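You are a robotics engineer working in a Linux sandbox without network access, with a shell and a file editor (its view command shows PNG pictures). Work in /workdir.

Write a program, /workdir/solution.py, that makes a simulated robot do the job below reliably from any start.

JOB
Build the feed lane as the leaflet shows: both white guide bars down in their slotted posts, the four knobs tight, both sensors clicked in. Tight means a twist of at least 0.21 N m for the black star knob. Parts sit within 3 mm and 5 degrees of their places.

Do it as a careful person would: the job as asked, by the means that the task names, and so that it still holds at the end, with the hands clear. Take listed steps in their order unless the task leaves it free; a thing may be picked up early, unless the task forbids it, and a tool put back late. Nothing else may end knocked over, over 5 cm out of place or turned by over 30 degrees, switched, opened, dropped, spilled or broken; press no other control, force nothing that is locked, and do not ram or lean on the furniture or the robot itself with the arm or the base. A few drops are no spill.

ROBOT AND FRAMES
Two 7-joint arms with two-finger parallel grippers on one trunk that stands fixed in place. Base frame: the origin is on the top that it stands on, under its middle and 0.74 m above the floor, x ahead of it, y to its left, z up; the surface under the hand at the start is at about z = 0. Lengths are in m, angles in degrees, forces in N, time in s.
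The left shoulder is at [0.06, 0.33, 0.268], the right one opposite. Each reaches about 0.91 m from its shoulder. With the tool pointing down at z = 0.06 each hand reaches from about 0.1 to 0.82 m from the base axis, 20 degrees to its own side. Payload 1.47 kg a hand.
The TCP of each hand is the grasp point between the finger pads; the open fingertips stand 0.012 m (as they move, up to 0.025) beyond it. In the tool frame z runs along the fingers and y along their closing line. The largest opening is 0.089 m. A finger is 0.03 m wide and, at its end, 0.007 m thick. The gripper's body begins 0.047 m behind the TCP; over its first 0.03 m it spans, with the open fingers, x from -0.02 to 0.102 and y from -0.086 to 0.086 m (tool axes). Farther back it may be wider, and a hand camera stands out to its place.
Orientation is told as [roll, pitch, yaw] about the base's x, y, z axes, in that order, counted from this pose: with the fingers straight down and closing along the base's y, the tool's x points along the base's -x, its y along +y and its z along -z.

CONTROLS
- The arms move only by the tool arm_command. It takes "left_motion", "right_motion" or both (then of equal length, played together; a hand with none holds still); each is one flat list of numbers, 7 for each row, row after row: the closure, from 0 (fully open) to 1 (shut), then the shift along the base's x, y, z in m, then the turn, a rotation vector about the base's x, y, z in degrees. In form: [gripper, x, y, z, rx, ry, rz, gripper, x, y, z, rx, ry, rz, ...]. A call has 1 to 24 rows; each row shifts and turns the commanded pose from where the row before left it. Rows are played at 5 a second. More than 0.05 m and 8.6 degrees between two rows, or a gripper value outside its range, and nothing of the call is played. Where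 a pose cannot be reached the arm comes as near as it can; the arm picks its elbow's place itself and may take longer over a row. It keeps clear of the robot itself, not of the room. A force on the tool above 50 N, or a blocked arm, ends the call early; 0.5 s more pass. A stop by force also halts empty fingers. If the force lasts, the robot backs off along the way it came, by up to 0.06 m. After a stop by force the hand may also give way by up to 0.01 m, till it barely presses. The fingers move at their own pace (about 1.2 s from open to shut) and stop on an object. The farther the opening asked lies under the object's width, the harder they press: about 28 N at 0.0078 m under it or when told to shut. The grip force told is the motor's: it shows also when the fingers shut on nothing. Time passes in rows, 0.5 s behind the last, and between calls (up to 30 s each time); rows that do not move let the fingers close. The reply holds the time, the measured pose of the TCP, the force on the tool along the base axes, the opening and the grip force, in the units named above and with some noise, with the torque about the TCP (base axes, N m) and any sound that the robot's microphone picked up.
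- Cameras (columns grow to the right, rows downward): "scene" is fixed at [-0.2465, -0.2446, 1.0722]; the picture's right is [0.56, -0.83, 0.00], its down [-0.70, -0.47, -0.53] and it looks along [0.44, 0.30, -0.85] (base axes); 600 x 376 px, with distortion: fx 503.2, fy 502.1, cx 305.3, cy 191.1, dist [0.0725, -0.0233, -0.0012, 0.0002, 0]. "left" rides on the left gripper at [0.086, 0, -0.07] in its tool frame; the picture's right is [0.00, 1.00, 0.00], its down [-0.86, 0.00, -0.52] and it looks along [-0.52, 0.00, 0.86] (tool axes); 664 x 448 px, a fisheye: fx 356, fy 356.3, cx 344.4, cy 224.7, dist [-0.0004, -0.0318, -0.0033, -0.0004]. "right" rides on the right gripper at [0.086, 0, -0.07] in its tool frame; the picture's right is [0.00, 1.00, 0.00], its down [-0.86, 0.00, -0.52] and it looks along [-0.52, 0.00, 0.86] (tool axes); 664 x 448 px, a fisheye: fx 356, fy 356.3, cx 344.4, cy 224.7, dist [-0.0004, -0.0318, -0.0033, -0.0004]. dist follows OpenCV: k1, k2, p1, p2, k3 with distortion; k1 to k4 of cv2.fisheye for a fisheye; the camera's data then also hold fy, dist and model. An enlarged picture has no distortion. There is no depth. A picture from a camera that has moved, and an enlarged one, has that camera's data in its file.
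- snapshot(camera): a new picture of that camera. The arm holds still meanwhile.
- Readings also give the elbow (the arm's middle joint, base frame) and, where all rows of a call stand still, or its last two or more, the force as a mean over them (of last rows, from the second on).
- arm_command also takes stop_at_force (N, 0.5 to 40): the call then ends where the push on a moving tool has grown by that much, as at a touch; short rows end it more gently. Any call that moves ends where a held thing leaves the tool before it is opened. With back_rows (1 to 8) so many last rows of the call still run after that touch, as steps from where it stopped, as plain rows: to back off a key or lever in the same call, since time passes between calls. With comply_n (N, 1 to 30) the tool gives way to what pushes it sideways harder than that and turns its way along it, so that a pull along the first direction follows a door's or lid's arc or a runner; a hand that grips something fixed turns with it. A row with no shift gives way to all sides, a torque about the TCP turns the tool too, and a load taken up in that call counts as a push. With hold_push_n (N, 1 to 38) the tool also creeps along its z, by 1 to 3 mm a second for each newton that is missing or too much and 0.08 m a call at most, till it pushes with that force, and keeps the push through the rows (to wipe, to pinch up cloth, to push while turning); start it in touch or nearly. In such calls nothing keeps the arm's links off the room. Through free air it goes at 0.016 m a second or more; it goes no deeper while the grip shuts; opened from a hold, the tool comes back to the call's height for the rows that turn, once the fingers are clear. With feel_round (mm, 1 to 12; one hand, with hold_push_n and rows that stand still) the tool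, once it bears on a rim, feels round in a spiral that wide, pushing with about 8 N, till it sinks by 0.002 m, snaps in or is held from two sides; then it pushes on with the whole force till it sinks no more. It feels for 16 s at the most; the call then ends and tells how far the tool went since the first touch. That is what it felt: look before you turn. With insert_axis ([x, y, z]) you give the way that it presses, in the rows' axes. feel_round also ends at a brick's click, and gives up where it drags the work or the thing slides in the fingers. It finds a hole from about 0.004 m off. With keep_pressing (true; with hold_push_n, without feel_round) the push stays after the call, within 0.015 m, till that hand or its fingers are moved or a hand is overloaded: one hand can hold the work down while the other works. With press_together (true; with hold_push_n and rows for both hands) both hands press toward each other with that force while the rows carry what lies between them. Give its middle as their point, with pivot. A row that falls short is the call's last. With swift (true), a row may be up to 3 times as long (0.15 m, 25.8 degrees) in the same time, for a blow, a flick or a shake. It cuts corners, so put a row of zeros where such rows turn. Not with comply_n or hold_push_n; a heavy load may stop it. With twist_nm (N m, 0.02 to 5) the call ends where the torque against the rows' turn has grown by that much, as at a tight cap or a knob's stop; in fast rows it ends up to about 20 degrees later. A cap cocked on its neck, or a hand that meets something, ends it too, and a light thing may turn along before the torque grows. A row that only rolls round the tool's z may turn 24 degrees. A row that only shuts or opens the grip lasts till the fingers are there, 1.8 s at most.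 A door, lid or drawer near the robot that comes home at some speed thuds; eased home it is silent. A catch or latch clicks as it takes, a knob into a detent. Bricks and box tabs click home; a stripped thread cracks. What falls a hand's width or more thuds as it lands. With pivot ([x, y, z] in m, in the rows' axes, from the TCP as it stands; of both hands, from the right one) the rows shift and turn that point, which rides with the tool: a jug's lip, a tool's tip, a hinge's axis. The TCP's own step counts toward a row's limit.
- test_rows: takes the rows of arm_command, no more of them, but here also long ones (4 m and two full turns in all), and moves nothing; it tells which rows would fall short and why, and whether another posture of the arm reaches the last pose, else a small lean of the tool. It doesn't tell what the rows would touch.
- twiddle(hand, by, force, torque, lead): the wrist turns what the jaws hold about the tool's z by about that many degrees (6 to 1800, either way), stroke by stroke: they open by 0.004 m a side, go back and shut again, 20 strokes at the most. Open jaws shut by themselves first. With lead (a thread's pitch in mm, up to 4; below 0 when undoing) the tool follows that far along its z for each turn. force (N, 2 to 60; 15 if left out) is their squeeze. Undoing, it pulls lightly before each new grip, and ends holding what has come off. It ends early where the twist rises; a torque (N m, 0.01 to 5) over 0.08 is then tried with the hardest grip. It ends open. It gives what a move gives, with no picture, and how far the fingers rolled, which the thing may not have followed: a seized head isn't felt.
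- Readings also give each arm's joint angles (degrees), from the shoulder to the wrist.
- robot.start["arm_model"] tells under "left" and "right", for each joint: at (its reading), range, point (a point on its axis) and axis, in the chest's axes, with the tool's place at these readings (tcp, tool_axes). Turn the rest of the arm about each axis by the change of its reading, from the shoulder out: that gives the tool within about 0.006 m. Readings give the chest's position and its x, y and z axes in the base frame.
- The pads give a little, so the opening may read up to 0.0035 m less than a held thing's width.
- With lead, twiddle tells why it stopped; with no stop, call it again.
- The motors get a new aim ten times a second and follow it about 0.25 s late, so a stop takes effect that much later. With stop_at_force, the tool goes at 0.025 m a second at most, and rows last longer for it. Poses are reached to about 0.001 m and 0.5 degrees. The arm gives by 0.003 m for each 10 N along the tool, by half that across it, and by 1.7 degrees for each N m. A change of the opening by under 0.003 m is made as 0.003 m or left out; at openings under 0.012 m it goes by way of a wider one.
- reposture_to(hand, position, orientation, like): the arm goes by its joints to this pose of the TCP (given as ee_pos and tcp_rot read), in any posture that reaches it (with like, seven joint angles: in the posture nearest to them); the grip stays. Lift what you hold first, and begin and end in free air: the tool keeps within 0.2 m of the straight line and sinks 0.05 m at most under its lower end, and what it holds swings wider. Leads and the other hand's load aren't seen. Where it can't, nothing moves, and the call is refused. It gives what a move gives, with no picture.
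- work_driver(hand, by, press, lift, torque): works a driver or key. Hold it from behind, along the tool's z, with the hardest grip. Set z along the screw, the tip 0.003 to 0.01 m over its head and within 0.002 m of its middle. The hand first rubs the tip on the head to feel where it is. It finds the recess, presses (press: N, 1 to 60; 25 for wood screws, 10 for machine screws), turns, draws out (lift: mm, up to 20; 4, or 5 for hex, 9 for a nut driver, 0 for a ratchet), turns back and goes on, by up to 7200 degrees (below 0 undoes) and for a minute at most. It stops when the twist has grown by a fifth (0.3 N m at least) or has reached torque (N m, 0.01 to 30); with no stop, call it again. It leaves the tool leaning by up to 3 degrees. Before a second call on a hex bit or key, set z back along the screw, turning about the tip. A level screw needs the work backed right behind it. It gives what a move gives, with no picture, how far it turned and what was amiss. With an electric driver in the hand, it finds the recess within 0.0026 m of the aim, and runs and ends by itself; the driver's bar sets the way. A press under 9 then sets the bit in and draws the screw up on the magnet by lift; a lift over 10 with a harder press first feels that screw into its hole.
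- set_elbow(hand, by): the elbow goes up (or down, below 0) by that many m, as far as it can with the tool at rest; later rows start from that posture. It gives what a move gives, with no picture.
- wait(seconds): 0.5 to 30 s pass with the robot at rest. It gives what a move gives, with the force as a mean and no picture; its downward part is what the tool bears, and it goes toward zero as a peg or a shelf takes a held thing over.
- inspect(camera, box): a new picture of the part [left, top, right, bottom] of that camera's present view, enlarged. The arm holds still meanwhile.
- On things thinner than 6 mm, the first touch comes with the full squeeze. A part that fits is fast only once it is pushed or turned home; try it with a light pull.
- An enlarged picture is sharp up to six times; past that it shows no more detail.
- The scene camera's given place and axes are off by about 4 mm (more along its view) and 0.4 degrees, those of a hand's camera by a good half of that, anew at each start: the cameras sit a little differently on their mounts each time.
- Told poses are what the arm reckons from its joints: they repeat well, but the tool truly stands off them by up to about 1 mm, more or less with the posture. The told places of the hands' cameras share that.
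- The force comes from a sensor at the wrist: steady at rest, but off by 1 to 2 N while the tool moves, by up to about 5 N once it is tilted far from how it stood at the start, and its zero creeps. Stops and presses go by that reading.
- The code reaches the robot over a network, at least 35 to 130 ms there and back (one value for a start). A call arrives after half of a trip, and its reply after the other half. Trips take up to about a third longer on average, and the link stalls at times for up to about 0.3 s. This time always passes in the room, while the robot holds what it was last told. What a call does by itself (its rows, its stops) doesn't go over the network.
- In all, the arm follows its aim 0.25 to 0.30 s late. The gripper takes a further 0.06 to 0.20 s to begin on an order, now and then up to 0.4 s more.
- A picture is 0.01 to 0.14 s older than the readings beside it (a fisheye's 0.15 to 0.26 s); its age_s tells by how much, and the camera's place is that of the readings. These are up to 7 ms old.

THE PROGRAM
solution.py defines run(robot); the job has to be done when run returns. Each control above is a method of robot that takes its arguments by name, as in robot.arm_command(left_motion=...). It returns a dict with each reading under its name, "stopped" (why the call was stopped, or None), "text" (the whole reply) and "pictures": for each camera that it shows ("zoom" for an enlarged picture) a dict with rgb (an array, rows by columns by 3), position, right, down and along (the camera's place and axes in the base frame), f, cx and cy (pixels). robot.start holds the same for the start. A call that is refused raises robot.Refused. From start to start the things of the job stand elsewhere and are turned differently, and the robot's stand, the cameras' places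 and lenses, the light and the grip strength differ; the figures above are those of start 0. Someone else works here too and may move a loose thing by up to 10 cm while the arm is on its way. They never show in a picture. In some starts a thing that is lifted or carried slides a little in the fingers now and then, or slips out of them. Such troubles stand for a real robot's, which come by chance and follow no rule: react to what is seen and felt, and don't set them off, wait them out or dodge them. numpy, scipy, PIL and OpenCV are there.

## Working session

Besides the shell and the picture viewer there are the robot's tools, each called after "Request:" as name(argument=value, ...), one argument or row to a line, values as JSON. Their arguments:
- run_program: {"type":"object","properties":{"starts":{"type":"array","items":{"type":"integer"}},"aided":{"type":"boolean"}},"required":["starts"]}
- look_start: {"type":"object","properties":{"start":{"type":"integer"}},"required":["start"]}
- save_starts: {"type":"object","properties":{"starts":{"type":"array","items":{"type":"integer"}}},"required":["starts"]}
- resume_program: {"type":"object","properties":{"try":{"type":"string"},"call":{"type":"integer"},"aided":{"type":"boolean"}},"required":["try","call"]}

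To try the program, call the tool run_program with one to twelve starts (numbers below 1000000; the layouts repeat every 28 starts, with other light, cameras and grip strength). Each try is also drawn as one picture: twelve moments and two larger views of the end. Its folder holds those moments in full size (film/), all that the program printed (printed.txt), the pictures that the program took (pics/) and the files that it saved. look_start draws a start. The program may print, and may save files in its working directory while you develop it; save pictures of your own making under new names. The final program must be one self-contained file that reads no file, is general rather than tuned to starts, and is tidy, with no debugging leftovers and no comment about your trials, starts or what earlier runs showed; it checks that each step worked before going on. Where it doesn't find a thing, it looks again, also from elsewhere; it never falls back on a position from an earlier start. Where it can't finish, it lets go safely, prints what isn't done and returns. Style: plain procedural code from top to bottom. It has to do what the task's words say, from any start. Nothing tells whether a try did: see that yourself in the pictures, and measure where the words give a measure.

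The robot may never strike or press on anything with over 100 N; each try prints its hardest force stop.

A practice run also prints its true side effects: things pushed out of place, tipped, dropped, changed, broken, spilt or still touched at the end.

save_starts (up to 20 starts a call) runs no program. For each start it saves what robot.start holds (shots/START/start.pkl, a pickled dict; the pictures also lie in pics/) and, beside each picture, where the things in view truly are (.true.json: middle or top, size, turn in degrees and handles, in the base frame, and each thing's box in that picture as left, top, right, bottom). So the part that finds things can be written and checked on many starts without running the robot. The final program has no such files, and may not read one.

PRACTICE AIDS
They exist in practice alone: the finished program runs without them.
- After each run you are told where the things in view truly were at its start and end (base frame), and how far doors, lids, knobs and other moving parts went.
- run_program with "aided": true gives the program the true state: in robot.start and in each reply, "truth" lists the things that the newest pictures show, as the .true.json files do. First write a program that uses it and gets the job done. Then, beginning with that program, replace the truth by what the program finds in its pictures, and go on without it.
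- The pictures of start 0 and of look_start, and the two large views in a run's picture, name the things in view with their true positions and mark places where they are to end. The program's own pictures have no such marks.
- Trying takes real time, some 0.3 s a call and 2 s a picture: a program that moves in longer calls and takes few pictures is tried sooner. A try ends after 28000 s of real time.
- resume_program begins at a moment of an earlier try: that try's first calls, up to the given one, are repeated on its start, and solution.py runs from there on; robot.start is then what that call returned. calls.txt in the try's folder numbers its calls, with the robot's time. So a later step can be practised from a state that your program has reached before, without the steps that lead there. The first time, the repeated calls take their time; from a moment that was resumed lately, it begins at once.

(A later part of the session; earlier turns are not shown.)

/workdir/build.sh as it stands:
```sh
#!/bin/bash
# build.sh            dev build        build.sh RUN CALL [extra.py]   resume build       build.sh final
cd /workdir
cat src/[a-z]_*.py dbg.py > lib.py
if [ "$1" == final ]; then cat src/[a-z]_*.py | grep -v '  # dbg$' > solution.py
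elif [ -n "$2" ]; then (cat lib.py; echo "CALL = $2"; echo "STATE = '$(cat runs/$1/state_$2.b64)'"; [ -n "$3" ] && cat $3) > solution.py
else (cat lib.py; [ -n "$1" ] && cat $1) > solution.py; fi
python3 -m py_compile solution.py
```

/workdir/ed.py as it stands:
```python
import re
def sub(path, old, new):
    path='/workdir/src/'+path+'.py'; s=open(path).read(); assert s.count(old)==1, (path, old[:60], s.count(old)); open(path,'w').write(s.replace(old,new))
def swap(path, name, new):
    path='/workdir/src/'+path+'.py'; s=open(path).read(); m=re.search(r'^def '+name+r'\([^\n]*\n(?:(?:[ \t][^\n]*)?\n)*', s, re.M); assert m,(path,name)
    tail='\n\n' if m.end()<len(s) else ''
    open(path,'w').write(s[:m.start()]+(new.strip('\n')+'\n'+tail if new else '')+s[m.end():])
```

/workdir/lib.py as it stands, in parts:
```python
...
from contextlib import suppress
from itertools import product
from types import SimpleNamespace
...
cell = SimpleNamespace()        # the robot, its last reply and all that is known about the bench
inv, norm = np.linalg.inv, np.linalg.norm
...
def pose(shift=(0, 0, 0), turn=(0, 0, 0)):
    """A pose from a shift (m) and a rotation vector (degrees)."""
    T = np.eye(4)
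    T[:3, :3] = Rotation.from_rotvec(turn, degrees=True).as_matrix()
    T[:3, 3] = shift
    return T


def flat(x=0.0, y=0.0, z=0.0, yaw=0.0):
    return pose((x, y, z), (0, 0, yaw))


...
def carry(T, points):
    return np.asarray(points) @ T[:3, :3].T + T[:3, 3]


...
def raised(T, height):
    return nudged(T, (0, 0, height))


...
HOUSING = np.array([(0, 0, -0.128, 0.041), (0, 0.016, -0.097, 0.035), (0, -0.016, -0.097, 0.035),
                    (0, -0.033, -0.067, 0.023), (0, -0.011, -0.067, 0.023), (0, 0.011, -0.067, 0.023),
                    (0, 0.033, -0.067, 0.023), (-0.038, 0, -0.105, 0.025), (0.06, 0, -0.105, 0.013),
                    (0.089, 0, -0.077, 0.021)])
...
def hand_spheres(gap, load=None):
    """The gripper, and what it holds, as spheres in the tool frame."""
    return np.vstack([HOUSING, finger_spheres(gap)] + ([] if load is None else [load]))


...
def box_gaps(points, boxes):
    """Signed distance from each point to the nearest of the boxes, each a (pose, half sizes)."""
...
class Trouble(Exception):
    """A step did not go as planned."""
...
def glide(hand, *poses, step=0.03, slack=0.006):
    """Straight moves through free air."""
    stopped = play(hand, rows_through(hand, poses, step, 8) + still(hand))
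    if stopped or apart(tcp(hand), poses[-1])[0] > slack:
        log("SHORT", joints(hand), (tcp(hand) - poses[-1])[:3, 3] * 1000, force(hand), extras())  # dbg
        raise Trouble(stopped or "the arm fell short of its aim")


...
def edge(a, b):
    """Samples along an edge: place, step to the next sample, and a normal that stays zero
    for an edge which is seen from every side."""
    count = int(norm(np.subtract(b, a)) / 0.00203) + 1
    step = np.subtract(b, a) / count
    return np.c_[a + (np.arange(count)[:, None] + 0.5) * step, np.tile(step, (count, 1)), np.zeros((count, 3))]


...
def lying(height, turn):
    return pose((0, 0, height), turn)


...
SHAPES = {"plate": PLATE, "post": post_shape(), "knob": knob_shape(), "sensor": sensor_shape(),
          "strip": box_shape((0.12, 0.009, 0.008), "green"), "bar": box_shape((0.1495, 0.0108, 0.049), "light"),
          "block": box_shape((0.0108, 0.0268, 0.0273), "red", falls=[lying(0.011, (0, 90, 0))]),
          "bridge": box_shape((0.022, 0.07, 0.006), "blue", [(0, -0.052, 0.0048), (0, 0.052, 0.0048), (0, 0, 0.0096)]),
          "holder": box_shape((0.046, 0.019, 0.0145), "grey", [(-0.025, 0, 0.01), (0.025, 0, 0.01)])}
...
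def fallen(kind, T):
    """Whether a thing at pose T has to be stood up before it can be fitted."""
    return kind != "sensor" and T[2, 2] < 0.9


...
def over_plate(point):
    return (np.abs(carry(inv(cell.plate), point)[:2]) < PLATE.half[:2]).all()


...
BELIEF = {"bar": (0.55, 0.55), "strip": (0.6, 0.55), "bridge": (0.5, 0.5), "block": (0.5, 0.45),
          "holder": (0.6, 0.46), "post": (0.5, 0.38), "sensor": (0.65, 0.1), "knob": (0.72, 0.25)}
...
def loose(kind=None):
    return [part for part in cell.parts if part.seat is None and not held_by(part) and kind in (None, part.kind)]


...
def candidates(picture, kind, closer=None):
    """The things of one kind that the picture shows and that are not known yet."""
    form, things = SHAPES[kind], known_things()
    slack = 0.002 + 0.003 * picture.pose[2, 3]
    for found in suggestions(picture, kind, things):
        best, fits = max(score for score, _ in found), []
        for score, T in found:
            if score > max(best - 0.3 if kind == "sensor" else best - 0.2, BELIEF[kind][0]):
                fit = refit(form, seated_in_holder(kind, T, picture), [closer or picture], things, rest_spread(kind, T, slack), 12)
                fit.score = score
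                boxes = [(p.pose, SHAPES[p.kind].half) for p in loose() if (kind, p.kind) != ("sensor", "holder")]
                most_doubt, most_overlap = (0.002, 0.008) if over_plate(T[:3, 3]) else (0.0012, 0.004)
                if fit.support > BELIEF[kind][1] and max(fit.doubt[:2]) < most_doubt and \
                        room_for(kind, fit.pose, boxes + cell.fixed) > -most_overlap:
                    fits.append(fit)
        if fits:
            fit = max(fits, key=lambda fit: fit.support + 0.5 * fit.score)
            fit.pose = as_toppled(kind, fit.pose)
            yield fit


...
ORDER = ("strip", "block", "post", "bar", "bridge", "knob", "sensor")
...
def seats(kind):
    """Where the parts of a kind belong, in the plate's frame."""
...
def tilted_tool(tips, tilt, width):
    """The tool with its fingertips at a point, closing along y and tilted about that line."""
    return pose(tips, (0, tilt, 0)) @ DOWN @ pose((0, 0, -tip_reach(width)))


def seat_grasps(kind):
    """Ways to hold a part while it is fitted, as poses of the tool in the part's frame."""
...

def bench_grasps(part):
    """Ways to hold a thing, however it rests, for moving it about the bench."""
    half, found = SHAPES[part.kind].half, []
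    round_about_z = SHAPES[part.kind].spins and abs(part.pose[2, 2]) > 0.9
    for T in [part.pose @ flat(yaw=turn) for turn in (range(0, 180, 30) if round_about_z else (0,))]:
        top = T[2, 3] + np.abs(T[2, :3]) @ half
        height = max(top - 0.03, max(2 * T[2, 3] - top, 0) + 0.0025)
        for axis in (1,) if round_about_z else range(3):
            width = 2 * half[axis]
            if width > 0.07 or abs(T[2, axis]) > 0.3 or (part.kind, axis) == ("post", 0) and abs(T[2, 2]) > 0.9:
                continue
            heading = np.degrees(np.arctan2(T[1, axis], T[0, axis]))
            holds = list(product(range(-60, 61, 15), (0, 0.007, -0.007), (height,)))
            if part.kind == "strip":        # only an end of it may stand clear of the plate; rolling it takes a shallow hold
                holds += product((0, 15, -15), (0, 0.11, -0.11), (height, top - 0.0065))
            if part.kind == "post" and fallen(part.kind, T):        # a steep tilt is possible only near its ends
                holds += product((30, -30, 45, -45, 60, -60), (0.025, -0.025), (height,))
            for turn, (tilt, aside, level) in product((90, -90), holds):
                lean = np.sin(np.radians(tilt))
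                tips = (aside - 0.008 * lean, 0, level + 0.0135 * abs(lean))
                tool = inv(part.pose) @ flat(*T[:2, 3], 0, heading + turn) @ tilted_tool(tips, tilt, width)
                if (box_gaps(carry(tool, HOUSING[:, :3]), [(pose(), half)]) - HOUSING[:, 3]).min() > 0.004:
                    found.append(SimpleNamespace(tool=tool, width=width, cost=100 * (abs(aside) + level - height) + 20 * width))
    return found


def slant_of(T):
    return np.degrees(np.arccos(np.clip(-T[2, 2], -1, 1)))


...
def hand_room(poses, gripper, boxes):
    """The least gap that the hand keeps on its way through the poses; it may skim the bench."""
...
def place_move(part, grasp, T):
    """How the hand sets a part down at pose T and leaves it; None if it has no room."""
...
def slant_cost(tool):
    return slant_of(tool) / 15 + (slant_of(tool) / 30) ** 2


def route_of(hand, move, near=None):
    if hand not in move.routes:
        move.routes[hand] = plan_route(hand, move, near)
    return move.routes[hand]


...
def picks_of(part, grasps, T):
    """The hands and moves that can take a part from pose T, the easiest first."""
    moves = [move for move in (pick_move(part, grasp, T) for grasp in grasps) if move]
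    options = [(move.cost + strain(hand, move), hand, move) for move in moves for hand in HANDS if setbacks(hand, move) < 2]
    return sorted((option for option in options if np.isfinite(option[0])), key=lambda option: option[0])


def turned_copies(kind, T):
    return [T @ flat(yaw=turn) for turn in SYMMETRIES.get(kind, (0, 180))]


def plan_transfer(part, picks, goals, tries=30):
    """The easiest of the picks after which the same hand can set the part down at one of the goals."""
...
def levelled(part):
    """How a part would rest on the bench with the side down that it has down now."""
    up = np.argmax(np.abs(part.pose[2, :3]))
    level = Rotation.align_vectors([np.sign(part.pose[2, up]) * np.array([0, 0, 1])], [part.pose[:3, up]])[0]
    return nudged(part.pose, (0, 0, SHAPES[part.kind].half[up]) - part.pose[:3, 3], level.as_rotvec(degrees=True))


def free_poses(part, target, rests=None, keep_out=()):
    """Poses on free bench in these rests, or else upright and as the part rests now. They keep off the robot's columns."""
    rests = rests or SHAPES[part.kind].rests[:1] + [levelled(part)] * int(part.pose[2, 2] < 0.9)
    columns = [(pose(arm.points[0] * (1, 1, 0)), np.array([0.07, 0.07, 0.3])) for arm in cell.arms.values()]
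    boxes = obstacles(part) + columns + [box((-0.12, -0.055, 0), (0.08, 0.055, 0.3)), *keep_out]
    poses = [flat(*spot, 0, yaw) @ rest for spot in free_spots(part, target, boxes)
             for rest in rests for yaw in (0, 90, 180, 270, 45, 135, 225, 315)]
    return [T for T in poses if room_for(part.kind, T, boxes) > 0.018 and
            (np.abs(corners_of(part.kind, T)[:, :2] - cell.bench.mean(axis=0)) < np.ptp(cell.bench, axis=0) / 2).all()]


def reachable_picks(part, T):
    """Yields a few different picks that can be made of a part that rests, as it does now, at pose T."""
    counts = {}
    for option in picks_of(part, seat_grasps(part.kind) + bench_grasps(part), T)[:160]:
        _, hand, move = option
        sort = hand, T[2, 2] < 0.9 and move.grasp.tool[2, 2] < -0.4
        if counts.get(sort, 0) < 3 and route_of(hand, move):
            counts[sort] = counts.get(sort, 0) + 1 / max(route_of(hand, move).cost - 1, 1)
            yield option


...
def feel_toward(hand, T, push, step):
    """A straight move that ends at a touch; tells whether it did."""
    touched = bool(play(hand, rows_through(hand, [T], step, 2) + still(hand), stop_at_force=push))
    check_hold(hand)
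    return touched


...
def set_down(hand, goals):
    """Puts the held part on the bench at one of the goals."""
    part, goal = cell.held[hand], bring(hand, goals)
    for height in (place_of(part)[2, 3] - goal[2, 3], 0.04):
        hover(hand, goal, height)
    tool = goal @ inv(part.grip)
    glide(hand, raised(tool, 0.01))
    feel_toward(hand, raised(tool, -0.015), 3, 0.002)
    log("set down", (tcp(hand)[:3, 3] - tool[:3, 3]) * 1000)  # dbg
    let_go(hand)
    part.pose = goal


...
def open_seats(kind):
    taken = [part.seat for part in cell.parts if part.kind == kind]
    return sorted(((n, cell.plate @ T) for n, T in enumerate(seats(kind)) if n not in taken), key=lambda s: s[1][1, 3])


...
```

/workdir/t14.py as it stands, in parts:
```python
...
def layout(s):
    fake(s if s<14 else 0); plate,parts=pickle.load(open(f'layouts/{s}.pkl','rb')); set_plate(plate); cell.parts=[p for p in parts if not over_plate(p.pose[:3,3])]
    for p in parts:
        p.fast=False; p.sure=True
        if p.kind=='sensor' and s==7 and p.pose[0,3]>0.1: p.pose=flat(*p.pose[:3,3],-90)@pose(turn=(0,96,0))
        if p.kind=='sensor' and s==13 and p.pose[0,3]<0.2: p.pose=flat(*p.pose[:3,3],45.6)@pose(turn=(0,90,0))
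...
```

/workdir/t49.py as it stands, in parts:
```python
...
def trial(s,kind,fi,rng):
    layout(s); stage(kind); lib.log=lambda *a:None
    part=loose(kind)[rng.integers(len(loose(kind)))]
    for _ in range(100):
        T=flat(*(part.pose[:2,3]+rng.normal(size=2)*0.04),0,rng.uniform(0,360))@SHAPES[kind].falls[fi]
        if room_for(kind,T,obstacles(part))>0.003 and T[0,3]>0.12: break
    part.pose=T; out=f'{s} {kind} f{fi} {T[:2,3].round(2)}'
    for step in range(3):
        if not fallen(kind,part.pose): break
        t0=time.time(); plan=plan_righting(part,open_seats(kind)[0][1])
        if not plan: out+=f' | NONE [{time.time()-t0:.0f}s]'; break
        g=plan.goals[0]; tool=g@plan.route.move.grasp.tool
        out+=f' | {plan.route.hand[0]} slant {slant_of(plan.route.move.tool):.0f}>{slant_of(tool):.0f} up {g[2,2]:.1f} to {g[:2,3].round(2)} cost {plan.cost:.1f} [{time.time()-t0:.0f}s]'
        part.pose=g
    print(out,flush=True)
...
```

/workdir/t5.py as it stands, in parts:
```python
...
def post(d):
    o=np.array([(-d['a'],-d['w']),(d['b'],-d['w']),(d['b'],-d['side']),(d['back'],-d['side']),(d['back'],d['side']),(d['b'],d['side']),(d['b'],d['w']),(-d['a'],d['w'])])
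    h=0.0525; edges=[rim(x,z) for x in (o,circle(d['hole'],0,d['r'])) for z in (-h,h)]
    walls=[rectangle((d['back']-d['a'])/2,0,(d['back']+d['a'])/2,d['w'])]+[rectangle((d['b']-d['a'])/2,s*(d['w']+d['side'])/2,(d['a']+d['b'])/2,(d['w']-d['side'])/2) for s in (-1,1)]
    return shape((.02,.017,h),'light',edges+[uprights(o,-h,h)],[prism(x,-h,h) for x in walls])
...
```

```bash
cd /workdir && grep -n 'bench_grasps' src/* && cat > p1.py <<'EOF'
from ed import *
swap('h_plan','bench_grasps','''
def bench_grasps(kind, rest):
    """Ways to hold a thing that rests at that pose, for moving it about the bench."""
    half, found = SHAPES[kind].half, []
    round_about_z = SHAPES[kind].spins and abs(rest[2, 2]) > 0.9
    for T in [rest @ flat(yaw=turn) for turn in (range(0, 180, 30) if round_about_z else (0,))]:
        top = T[2, 3] + np.abs(T[2, :3]) @ half
        height = max(top - 0.03, max(2 * T[2, 3] - top, 0) + 0.0025)
        for axis in (1,) if round_about_z else range(3):
            width = 2 * half[axis]
            if width > 0.07 or abs(T[2, axis]) > 0.3 or (kind, axis) == ("post", 0) and abs(T[2, 2]) > 0.9:
                continue
            heading = np.degrees(np.arctan2(T[1, axis], T[0, axis]))
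            holds = list(product(range(-60, 61, 15), (0, 0.007, -0.007), (height,)))
            if kind == "strip":     # only an end of it may stand clear of the plate; rolling it takes a shallow hold
                holds += product((0, 15, -15), (0, 0.11, -0.11), (height, top - 0.0065))
            if kind == "post" and fallen(kind, T):      # a steep tilt is possible only near its ends
                holds += product((30, -30, 45, -45, 60, -60), (0.025, -0.025), (height,))
            for turn, (tilt, aside, level) in product((90, -90), holds):
                lean = np.sin(np.radians(tilt))
                tips = (aside - (0.012 if kind == "knob" else 0.008) * lean, 0, level + 0.0135 * abs(lean))
                tool = inv(rest) @ flat(*T[:2, 3], 0, heading + turn) @ tilted_tool(tips, tilt, width)
                if (box_gaps(carry(tool, HOUSING[:, :3]), [(pose(), half)]) - HOUSING[:, 3]).min() > 0.004:
                    found.append(SimpleNamespace(tool=tool, width=width, cost=100 * (abs(aside) + level - height) + 20 * width))
    return found
''')
sub('h_plan','picks_of(part, seat_grasps(part.kind) + bench_grasps(part), T)[:160]','picks_of(part, seat_grasps(part.kind) + bench_grasps(part.kind, T), T)[:160]')
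sub('h_plan','''    """Yields a few different picks that can be made of a part that rests, as it does now, at pose T."""''','''    """Yields a few different picks that can be made of a part that rests at pose T."""''')
swap('h_plan','plan_righting','''
def can_right(part, T):
    """Whether a part that lies at pose T is easy to take in a hold in which it can be stood up."""
    grasps = [grasp for grasp in bench_grasps(part.kind, T) if slant_of(grasp.tool) < 61]
    return any(getattr(route_of(hand, move), "cost", np.inf) < 3 for _, hand, move in picks_of(part, grasps, T)[:4])


def plan_righting(part, seat):
    """A transfer that stands a fallen part up; failing that, one that lays it where that can be done.
    An upturned knob is first laid on its side; a strip is tipped over its edge."""
    form, best, least = SHAPES[part.kind], None, np.inf
    picks = picks_of(part, seat_grasps(part.kind) + bench_grasps(part.kind, part.pose), part.pose)
    if part.kind == "strip":
        rests = [lying(0.014, (37 * np.sign(part.pose[2, 1]), 0, 0))]
    else:
        rests = [form.falls[0] if part.pose[2, 2] < -0.9 else form.rests[0], levelled(part)]
    for rest, drawback in zip(rests, (0, 12)):
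        if least > drawback + 2:
            goals = free_poses(part, seat[:3, 3], [rest])
            if abs(rest[2, 2]) < 0.7:
                goals = islice((T for T in goals if can_right(part, T)), 4)
            if part.pose[2, 2] < -0.9 and not drawback:
                goals = (copy for T in goals for copy in turned_copies(part.kind, T))
            suited = sorted(picks, key=lambda option: option[0] + slant_cost(rest @ option[2].grasp.tool))
            plan = plan_transfer(part, suited[:40], list(goals)[:48], 80)
            if plan and plan.cost + drawback < least:
                best, least = plan, plan.cost + drawback
    return best
''')
sub('a_geom','from itertools import product','from itertools import islice, product')
sub('h_plan','''They keep off the robot's columns."""''','''They keep off the robot's columns
    and the places where things were lost."""''')
sub('h_plan','''    poses = [flat(*spot, 0, yaw) @ rest for spot''','''    boxes += [(pose(T[:3, 3] * (1, 1, 0)), np.array([0.08, 0.08, 0.1])) for T in cell.lost.values()]
    poses = [flat(*spot, 0, yaw) @ rest for spot''')
sub('g_parts','''            if score > max(best - 0.3 if kind == "sensor" else best - 0.2, BELIEF[kind][0]):
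''','''            # The plate's pockets shine like a fallen post.
            least = 0.72 if kind == "post" and (fallen(kind, T) or over_plate(T[:3, 3])) else BELIEF[kind][0]
            if score > max(best - 0.3 if kind == "sensor" else best - 0.2, least):
''')
sub('i_work','''    glide(hand, raised(tool, 0.01))
    feel_toward(hand, raised(tool, -0.015), 3, 0.002)
''','''    if feel_toward(hand, raised(tool, 0.012), 5, 0.005):
        raise Trouble(f"something lies where the {part.kind} was to be put")
    feel_toward(hand, raised(tool, -0.015), 3, 0.002)
''')
EOF
python3 p1.py && ./build.sh && export OMP_NUM_THREADS=1; (timeout 570 python3 t49.py 1 0 3 5 > o1.txt 2>&1 &  timeout 570 python3 t49.py 2 8 11 14 > o2.txt 2>&1; wait); cat o1.txt o2.txt | cut -c1-200 | grep -E '\|.*\||NONE|rror'
```

```text
src/h_plan.py:53:def bench_grasps(part):
src/h_plan.py:254:    for option in picks_of(part, seat_grasps(part.kind) + bench_grasps(part), T)[:160]:
src/h_plan.py:293:    form, picks = SHAPES[part.kind], picks_of(part, seat_grasps(part.kind) + bench_grasps(part), part.pose)
0 knob f1 [0.13 0.05] | NONE [1s]
0 knob f2 [0.23 0.61] | l slant 60>41 up 0.0 to [ 0.34 -0.07] cost 0.5 [5s] | r slant 30>60 up 1.0 to [ 0.34 -0.07] cost 0.9 [7s]
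0 post f1 [0.13 0.49] | l slant 15>15 up 0.0 to [0.39 0.11] cost 4.5 [7s] | r slant 30>60 up 1.0 to [0.39 0.11] cost 0.4 [6s]
0 block f0 [0.28 0.57] | l slant 0>0 up 0.0 to [0.39 0.11] cost 0.0 [3s] | l slant 0>0 up 0.0 to [0.39 0.11] cost 0.0 [5s] | l slant 0>0 up 0.0 to [0.39 0.11] cost 0.0 [5s]
3 knob f2 [0.25 0.64] | l slant 30>64 up 0.0 to [ 0.39 -0.09] cost 2.0 [5s] | r slant 30>60 up 1.0 to [ 0.39 -0.09] cost 0.1 [8s]
3 post f0 [ 0.13 -0.1 ] | l slant 0>0 up -0.0 to [0.39 0.15] cost 0.9 [5s] | l slant 45>45 up 1.0 to [0.39 0.15] cost 0.0 [7s]
3 post f1 [0.16 0.09] | NONE [2s]
3 post f2 [0.13 0.2 ] | NONE [2s]
3 block f0 [0.17 0.51] | l slant 15>15 up -0.0 to [ 0.45 -0.24] cost 0.3 [9s] | r slant 30>60 up 1.0 to [ 0.45 -0.24] cost 1.1 [5s]
5 knob f2 [0.36 0.16] | l slant 30>64 up 0.0 to [ 0.45 -0.1 ] cost 1.3 [7s] | r slant 30>60 up 1.0 to [ 0.45 -0.1 ] cost 0.0 [6s]
5 post f0 [0.45 0.04] | NONE [2s]
5 block f0 [ 0.14 -0.18] | l slant 0>0 up 0.0 to [ 0.45 -0.1 ] cost 0.7 [4s] | l slant 45>45 up 1.0 to [ 0.45 -0.1 ] cost 0.0 [6s]
8 knob f0 [ 0.12 -0.33] | NONE [2s]
8 knob f2 [ 0.13 -0.43] | r slant 60>41 up 0.0 to [ 0.45 -0.13] cost 0.5 [5s] | r slant 30>60 up 1.0 to [ 0.45 -0.13] cost 0.5 [5s]
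8 block f0 [0.49 0.22] | l slant 0>0 up 0.0 to [ 0.45 -0.13] cost 0.0 [3s] | l slant 45>45 up 1.0 to [ 0.45 -0.13] cost 0.0 [6s]
11 knob f2 [0.47 0.16] | l slant 30>64 up 0.0 to [ 0.45 -0.1 ] cost 1.3 [7s] | r slant 30>60 up 1.0 to [ 0.45 -0.1 ] cost 0.5 [5s]
11 post f1 [ 0.16 -0.49] | r slant 0>0 up 0.0 to [ 0.45 -0.1 ] cost 10.2 [3s] | l slant 45>45 up 1.0 to [ 0.45 -0.1 ] cost 0.7 [7s]
11 block f0 [0.56 0.13] | l slant 0>0 up 0.0 to [ 0.45 -0.1 ] cost 0.9 [6s] | r slant 0>0 up 0.0 to [ 0.45 -0.1 ] cost 0.0 [5s] | r slant 0>0 up 0.0 to [ 0.45 -0.1 ] cost 0.0 [5s]
14 knob f0 [0.12 0.02] | r slant 15>15 up -0.0 to [ 0.45 -0.14] cost 5.6 [10s] | r slant 30>60 up 1.0 to [ 0.45 -0.14] cost 1.5 [4s]
14 knob f2 [ 0.46 -0.74] | r slant 30>60 up 0.0 to [ 0.45 -0.14] cost 0.0 [6s] | r slant 30>60 up 1.0 to [ 0.45 -0.14] cost 0.6 [5s]
14 post f2 [ 0.13 -0.47] | r slant 15>15 up -0.0 to [ 0.45 -0.14] cost 2.8 [5s] | r slant 30>60 up 1.0 to [ 0.45 -0.14] cost 1.6 [7s]
14 block f0 [ 0.15 -0.31] | NONE [2s]
```

```bash
cd /workdir && cat > t56.py <<'EOF'
from t14 import *
layout(0); kind='block'
earlier=ORDER[:1]
cell.parts=[p for p in cell.parts if p.kind not in earlier]+[SimpleNamespace(kind=k,pose=cell.plate@T,seat=n,sure=True,fast=True) for k in earlier for n,T in enumerate(seats(k))]
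part=loose('block')[0]
for yaw in (0,90,180,270,37):
    part.pose=flat(.385,.11,0,yaw)@SHAPES[kind].falls[0]
    plan=plan_righting(part,open_seats(kind)[0][1])
    g=[g for g in bench_grasps(kind,part.pose) if slant_of(g.tool)<61]
    print(yaw,can_right(part,part.pose),len(g),[(h,round(slant_of(m.tool)),round(slant_of(m.grasp.tool))) for _,h,m in picks_of(part,g,part.pose)[:4]],plan and (plan.goals[0][2,2].round(1),plan.cost))
EOF
python3 t56.py
```

```text
0 True 18 [('left', 30, 60), ('left', 30, 60), ('left', 30, 60), ('right', 30, 60)] (np.float64(0.0), np.float64(0.0))
90 True 18 [('left', 30, 60), ('left', 30, 60), ('left', 30, 60), ('left', 30, 60)] (np.float64(1.0), np.float64(0.16921806797486172))
180 True 18 [('left', 30, 60), ('right', 30, 60), ('left', 30, 60), ('left', 30, 60)] (np.float64(1.0), np.float64(1.0747627515093192))
270 True 18 [('right', 30, 60), ('left', 30, 60), ('right', 30, 60), ('right', 30, 60)] (np.float64(1.0), np.float64(0.16784674087463897))
37 True 18 [('left', 30, 60), ('left', 30, 60), ('left', 30, 60), ('right', 30, 60)] (np.float64(0.0), np.float64(0.0))
```

```bash
cd /workdir && cat >> t56.py <<'EOF'
part.pose=flat(.385,.11,0,0)@SHAPES[kind].falls[0]; seat=open_seats(kind)[0][1]
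picks = picks_of(part, seat_grasps(part.kind) + bench_grasps(part.kind, part.pose), part.pose); rest=SHAPES[kind].rests[0]
suited = sorted(picks, key=lambda option: option[0] + slant_cost(rest @ option[2].grasp.tool))[:40]
goals=free_poses(part,seat[:3,3],[rest])[:48]
for c,h,m in suited[:14]:
    pl=[place_move(part,m.grasp,g) for g in goals]; r=route_of(h,m)
    print(round(c,1),h,round(slant_of(m.tool)),round(slant_of(m.grasp.tool)),m.grasp.tool[:3,3].round(3),'route',r and round(r.cost,1),'places',sum(p is not None for p in pl), [round(hand_room([goals[0]@m.grasp.tool],hand_spheres(m.grasp.width+.008),[]),4)])
EOF
python3 t56.py | tail -14 | sed 's/np.float64//g'
```

```text
1.5 left 30 60 [-0.017  0.     0.007] route 1.1 places 0 [(-0.2536)]
2.0 left 30 60 [-0.017  0.    -0.   ] route 0.9 places 0 [(-0.3236)]
-0.5 left 15 75 [-0.016  0.     0.004] route 0.0 places 0 [(-0.5616)]
3.4 left 30 60 [-0.017  0.     0.014] route 1.4 places 0 [(-0.1836)]
0.2 left 15 75 [-0.016  0.    -0.003] route 0.0 places 0 [(-0.6316)]
0.2 left 15 75 [-0.016  0.     0.011] route 0.0 places 0 [(-0.4916)]
0.3 right 15 75 [-0.016  0.     0.004] route 0.0 places 0 [(-0.5616)]
3.6 right 30 60 [-0.017  0.     0.007] route 1.1 places 0 [(-0.2536)]
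4.0 right 30 60 [-0.017  0.    -0.   ] route 0.9 places 0 [(-0.3236)]
0.9 right 15 75 [-0.016  0.    -0.003] route 0.0 places 0 [(-0.6316)]
1.2 right 15 75 [-0.016  0.     0.011] route 0.0 places 0 [(-0.4916)]
-1.8 left 0 90 [-0.014 -0.     0.   ] route 0.0 places 0 [(-0.357)]
-1.8 left 0 90 [-0.014  0.     0.   ] route 0.0 places 0 [(-0.827)]
-1.8 left 0 90 [-0.013 -0.     0.   ] route 0.0 places 0 [(-0.44)]
```

```bash
cd /workdir && cat > p1.py <<'EOF'
from ed import *
swap('h_plan','can_right','''
def can_right(part, T):
    """Whether a part that lies at pose T is easy to take in a hold in which it can be stood up."""
    upright = [flat(*T[:2, 3], 0, yaw) @ SHAPES[part.kind].rests[0] for yaw in (0, 90, 180, 270)]
    grasps = [grasp for grasp in bench_grasps(part.kind, T) if any(place_move(part, grasp, goal) for goal in upright)]
    return any(getattr(route_of(hand, move), "cost", np.inf) < 3 for _, hand, move in picks_of(part, grasps, T)[:4])
''')
EOF
python3 p1.py && ./build.sh && export OMP_NUM_THREADS=1; (timeout 570 python3 t49.py 1 0 3 5 > o1.txt 2>&1 &  timeout 570 python3 t49.py 2 8 11 14 > o2.txt 2>&1; wait); cat o1.txt o2.txt | cut -c1-200 | grep -E '\|.*\||rror' | grep -v 'knob f2'
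```

```text
0 post f1 [0.13 0.49] | l slant 15>15 up 0.0 to [0.39 0.11] cost 4.5 [7s] | r slant 30>60 up 1.0 to [0.39 0.11] cost 0.4 [5s]
0 block f0 [0.28 0.57] | l slant 0>0 up 0.0 to [0.39 0.11] cost 0.0 [4s] | l slant 45>45 up 1.0 to [0.39 0.11] cost 0.1 [4s]
3 post f0 [ 0.13 -0.1 ] | l slant 0>0 up -0.0 to [0.39 0.15] cost 0.9 [5s] | l slant 45>45 up 1.0 to [0.39 0.15] cost 0.0 [5s]
3 block f0 [0.17 0.51] | l slant 15>15 up -0.0 to [ 0.45 -0.24] cost 0.3 [7s] | r slant 30>60 up 1.0 to [ 0.45 -0.24] cost 1.1 [4s]
5 block f0 [ 0.14 -0.18] | l slant 0>0 up 0.0 to [ 0.45 -0.1 ] cost 0.7 [5s] | l slant 45>45 up 1.0 to [ 0.45 -0.1 ] cost 0.0 [5s]
8 block f0 [0.49 0.22] | l slant 0>0 up 0.0 to [ 0.45 -0.13] cost 0.0 [3s] | l slant 45>45 up 1.0 to [ 0.45 -0.13] cost 0.0 [4s]
11 post f1 [ 0.16 -0.49] | r slant 0>0 up 0.0 to [ 0.45 -0.1 ] cost 10.2 [3s] | l slant 45>45 up 1.0 to [ 0.45 -0.1 ] cost 0.7 [5s]
11 block f0 [0.56 0.13] | l slant 0>0 up 0.0 to [ 0.45 -0.1 ] cost 0.8 [6s] | l slant 45>45 up 1.0 to [ 0.45 -0.1 ] cost 0.4 [5s]
14 knob f0 [0.12 0.02] | r slant 15>15 up -0.0 to [ 0.45 -0.14] cost 4.9 [7s] | r slant 30>60 up 1.0 to [ 0.45 -0.14] cost 1.5 [3s]
14 post f2 [ 0.13 -0.47] | r slant 15>15 up -0.0 to [ 0.45 -0.14] cost 2.8 [5s] | r slant 30>60 up 1.0 to [ 0.45 -0.14] cost 1.6 [5s]
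```

```bash
cd /workdir && ./build.sh && mkdir -p bak/src_25 && cp src/* bak/src_25/ && export OMP_NUM_THREADS=1; (nohup python3 t14.py 0 1 2 3 4 5 6 7 8 9 10 11 12 13 14 15 16 17 18 19 > o1.txt 2>&1 &)
```

```text
(no output)
```

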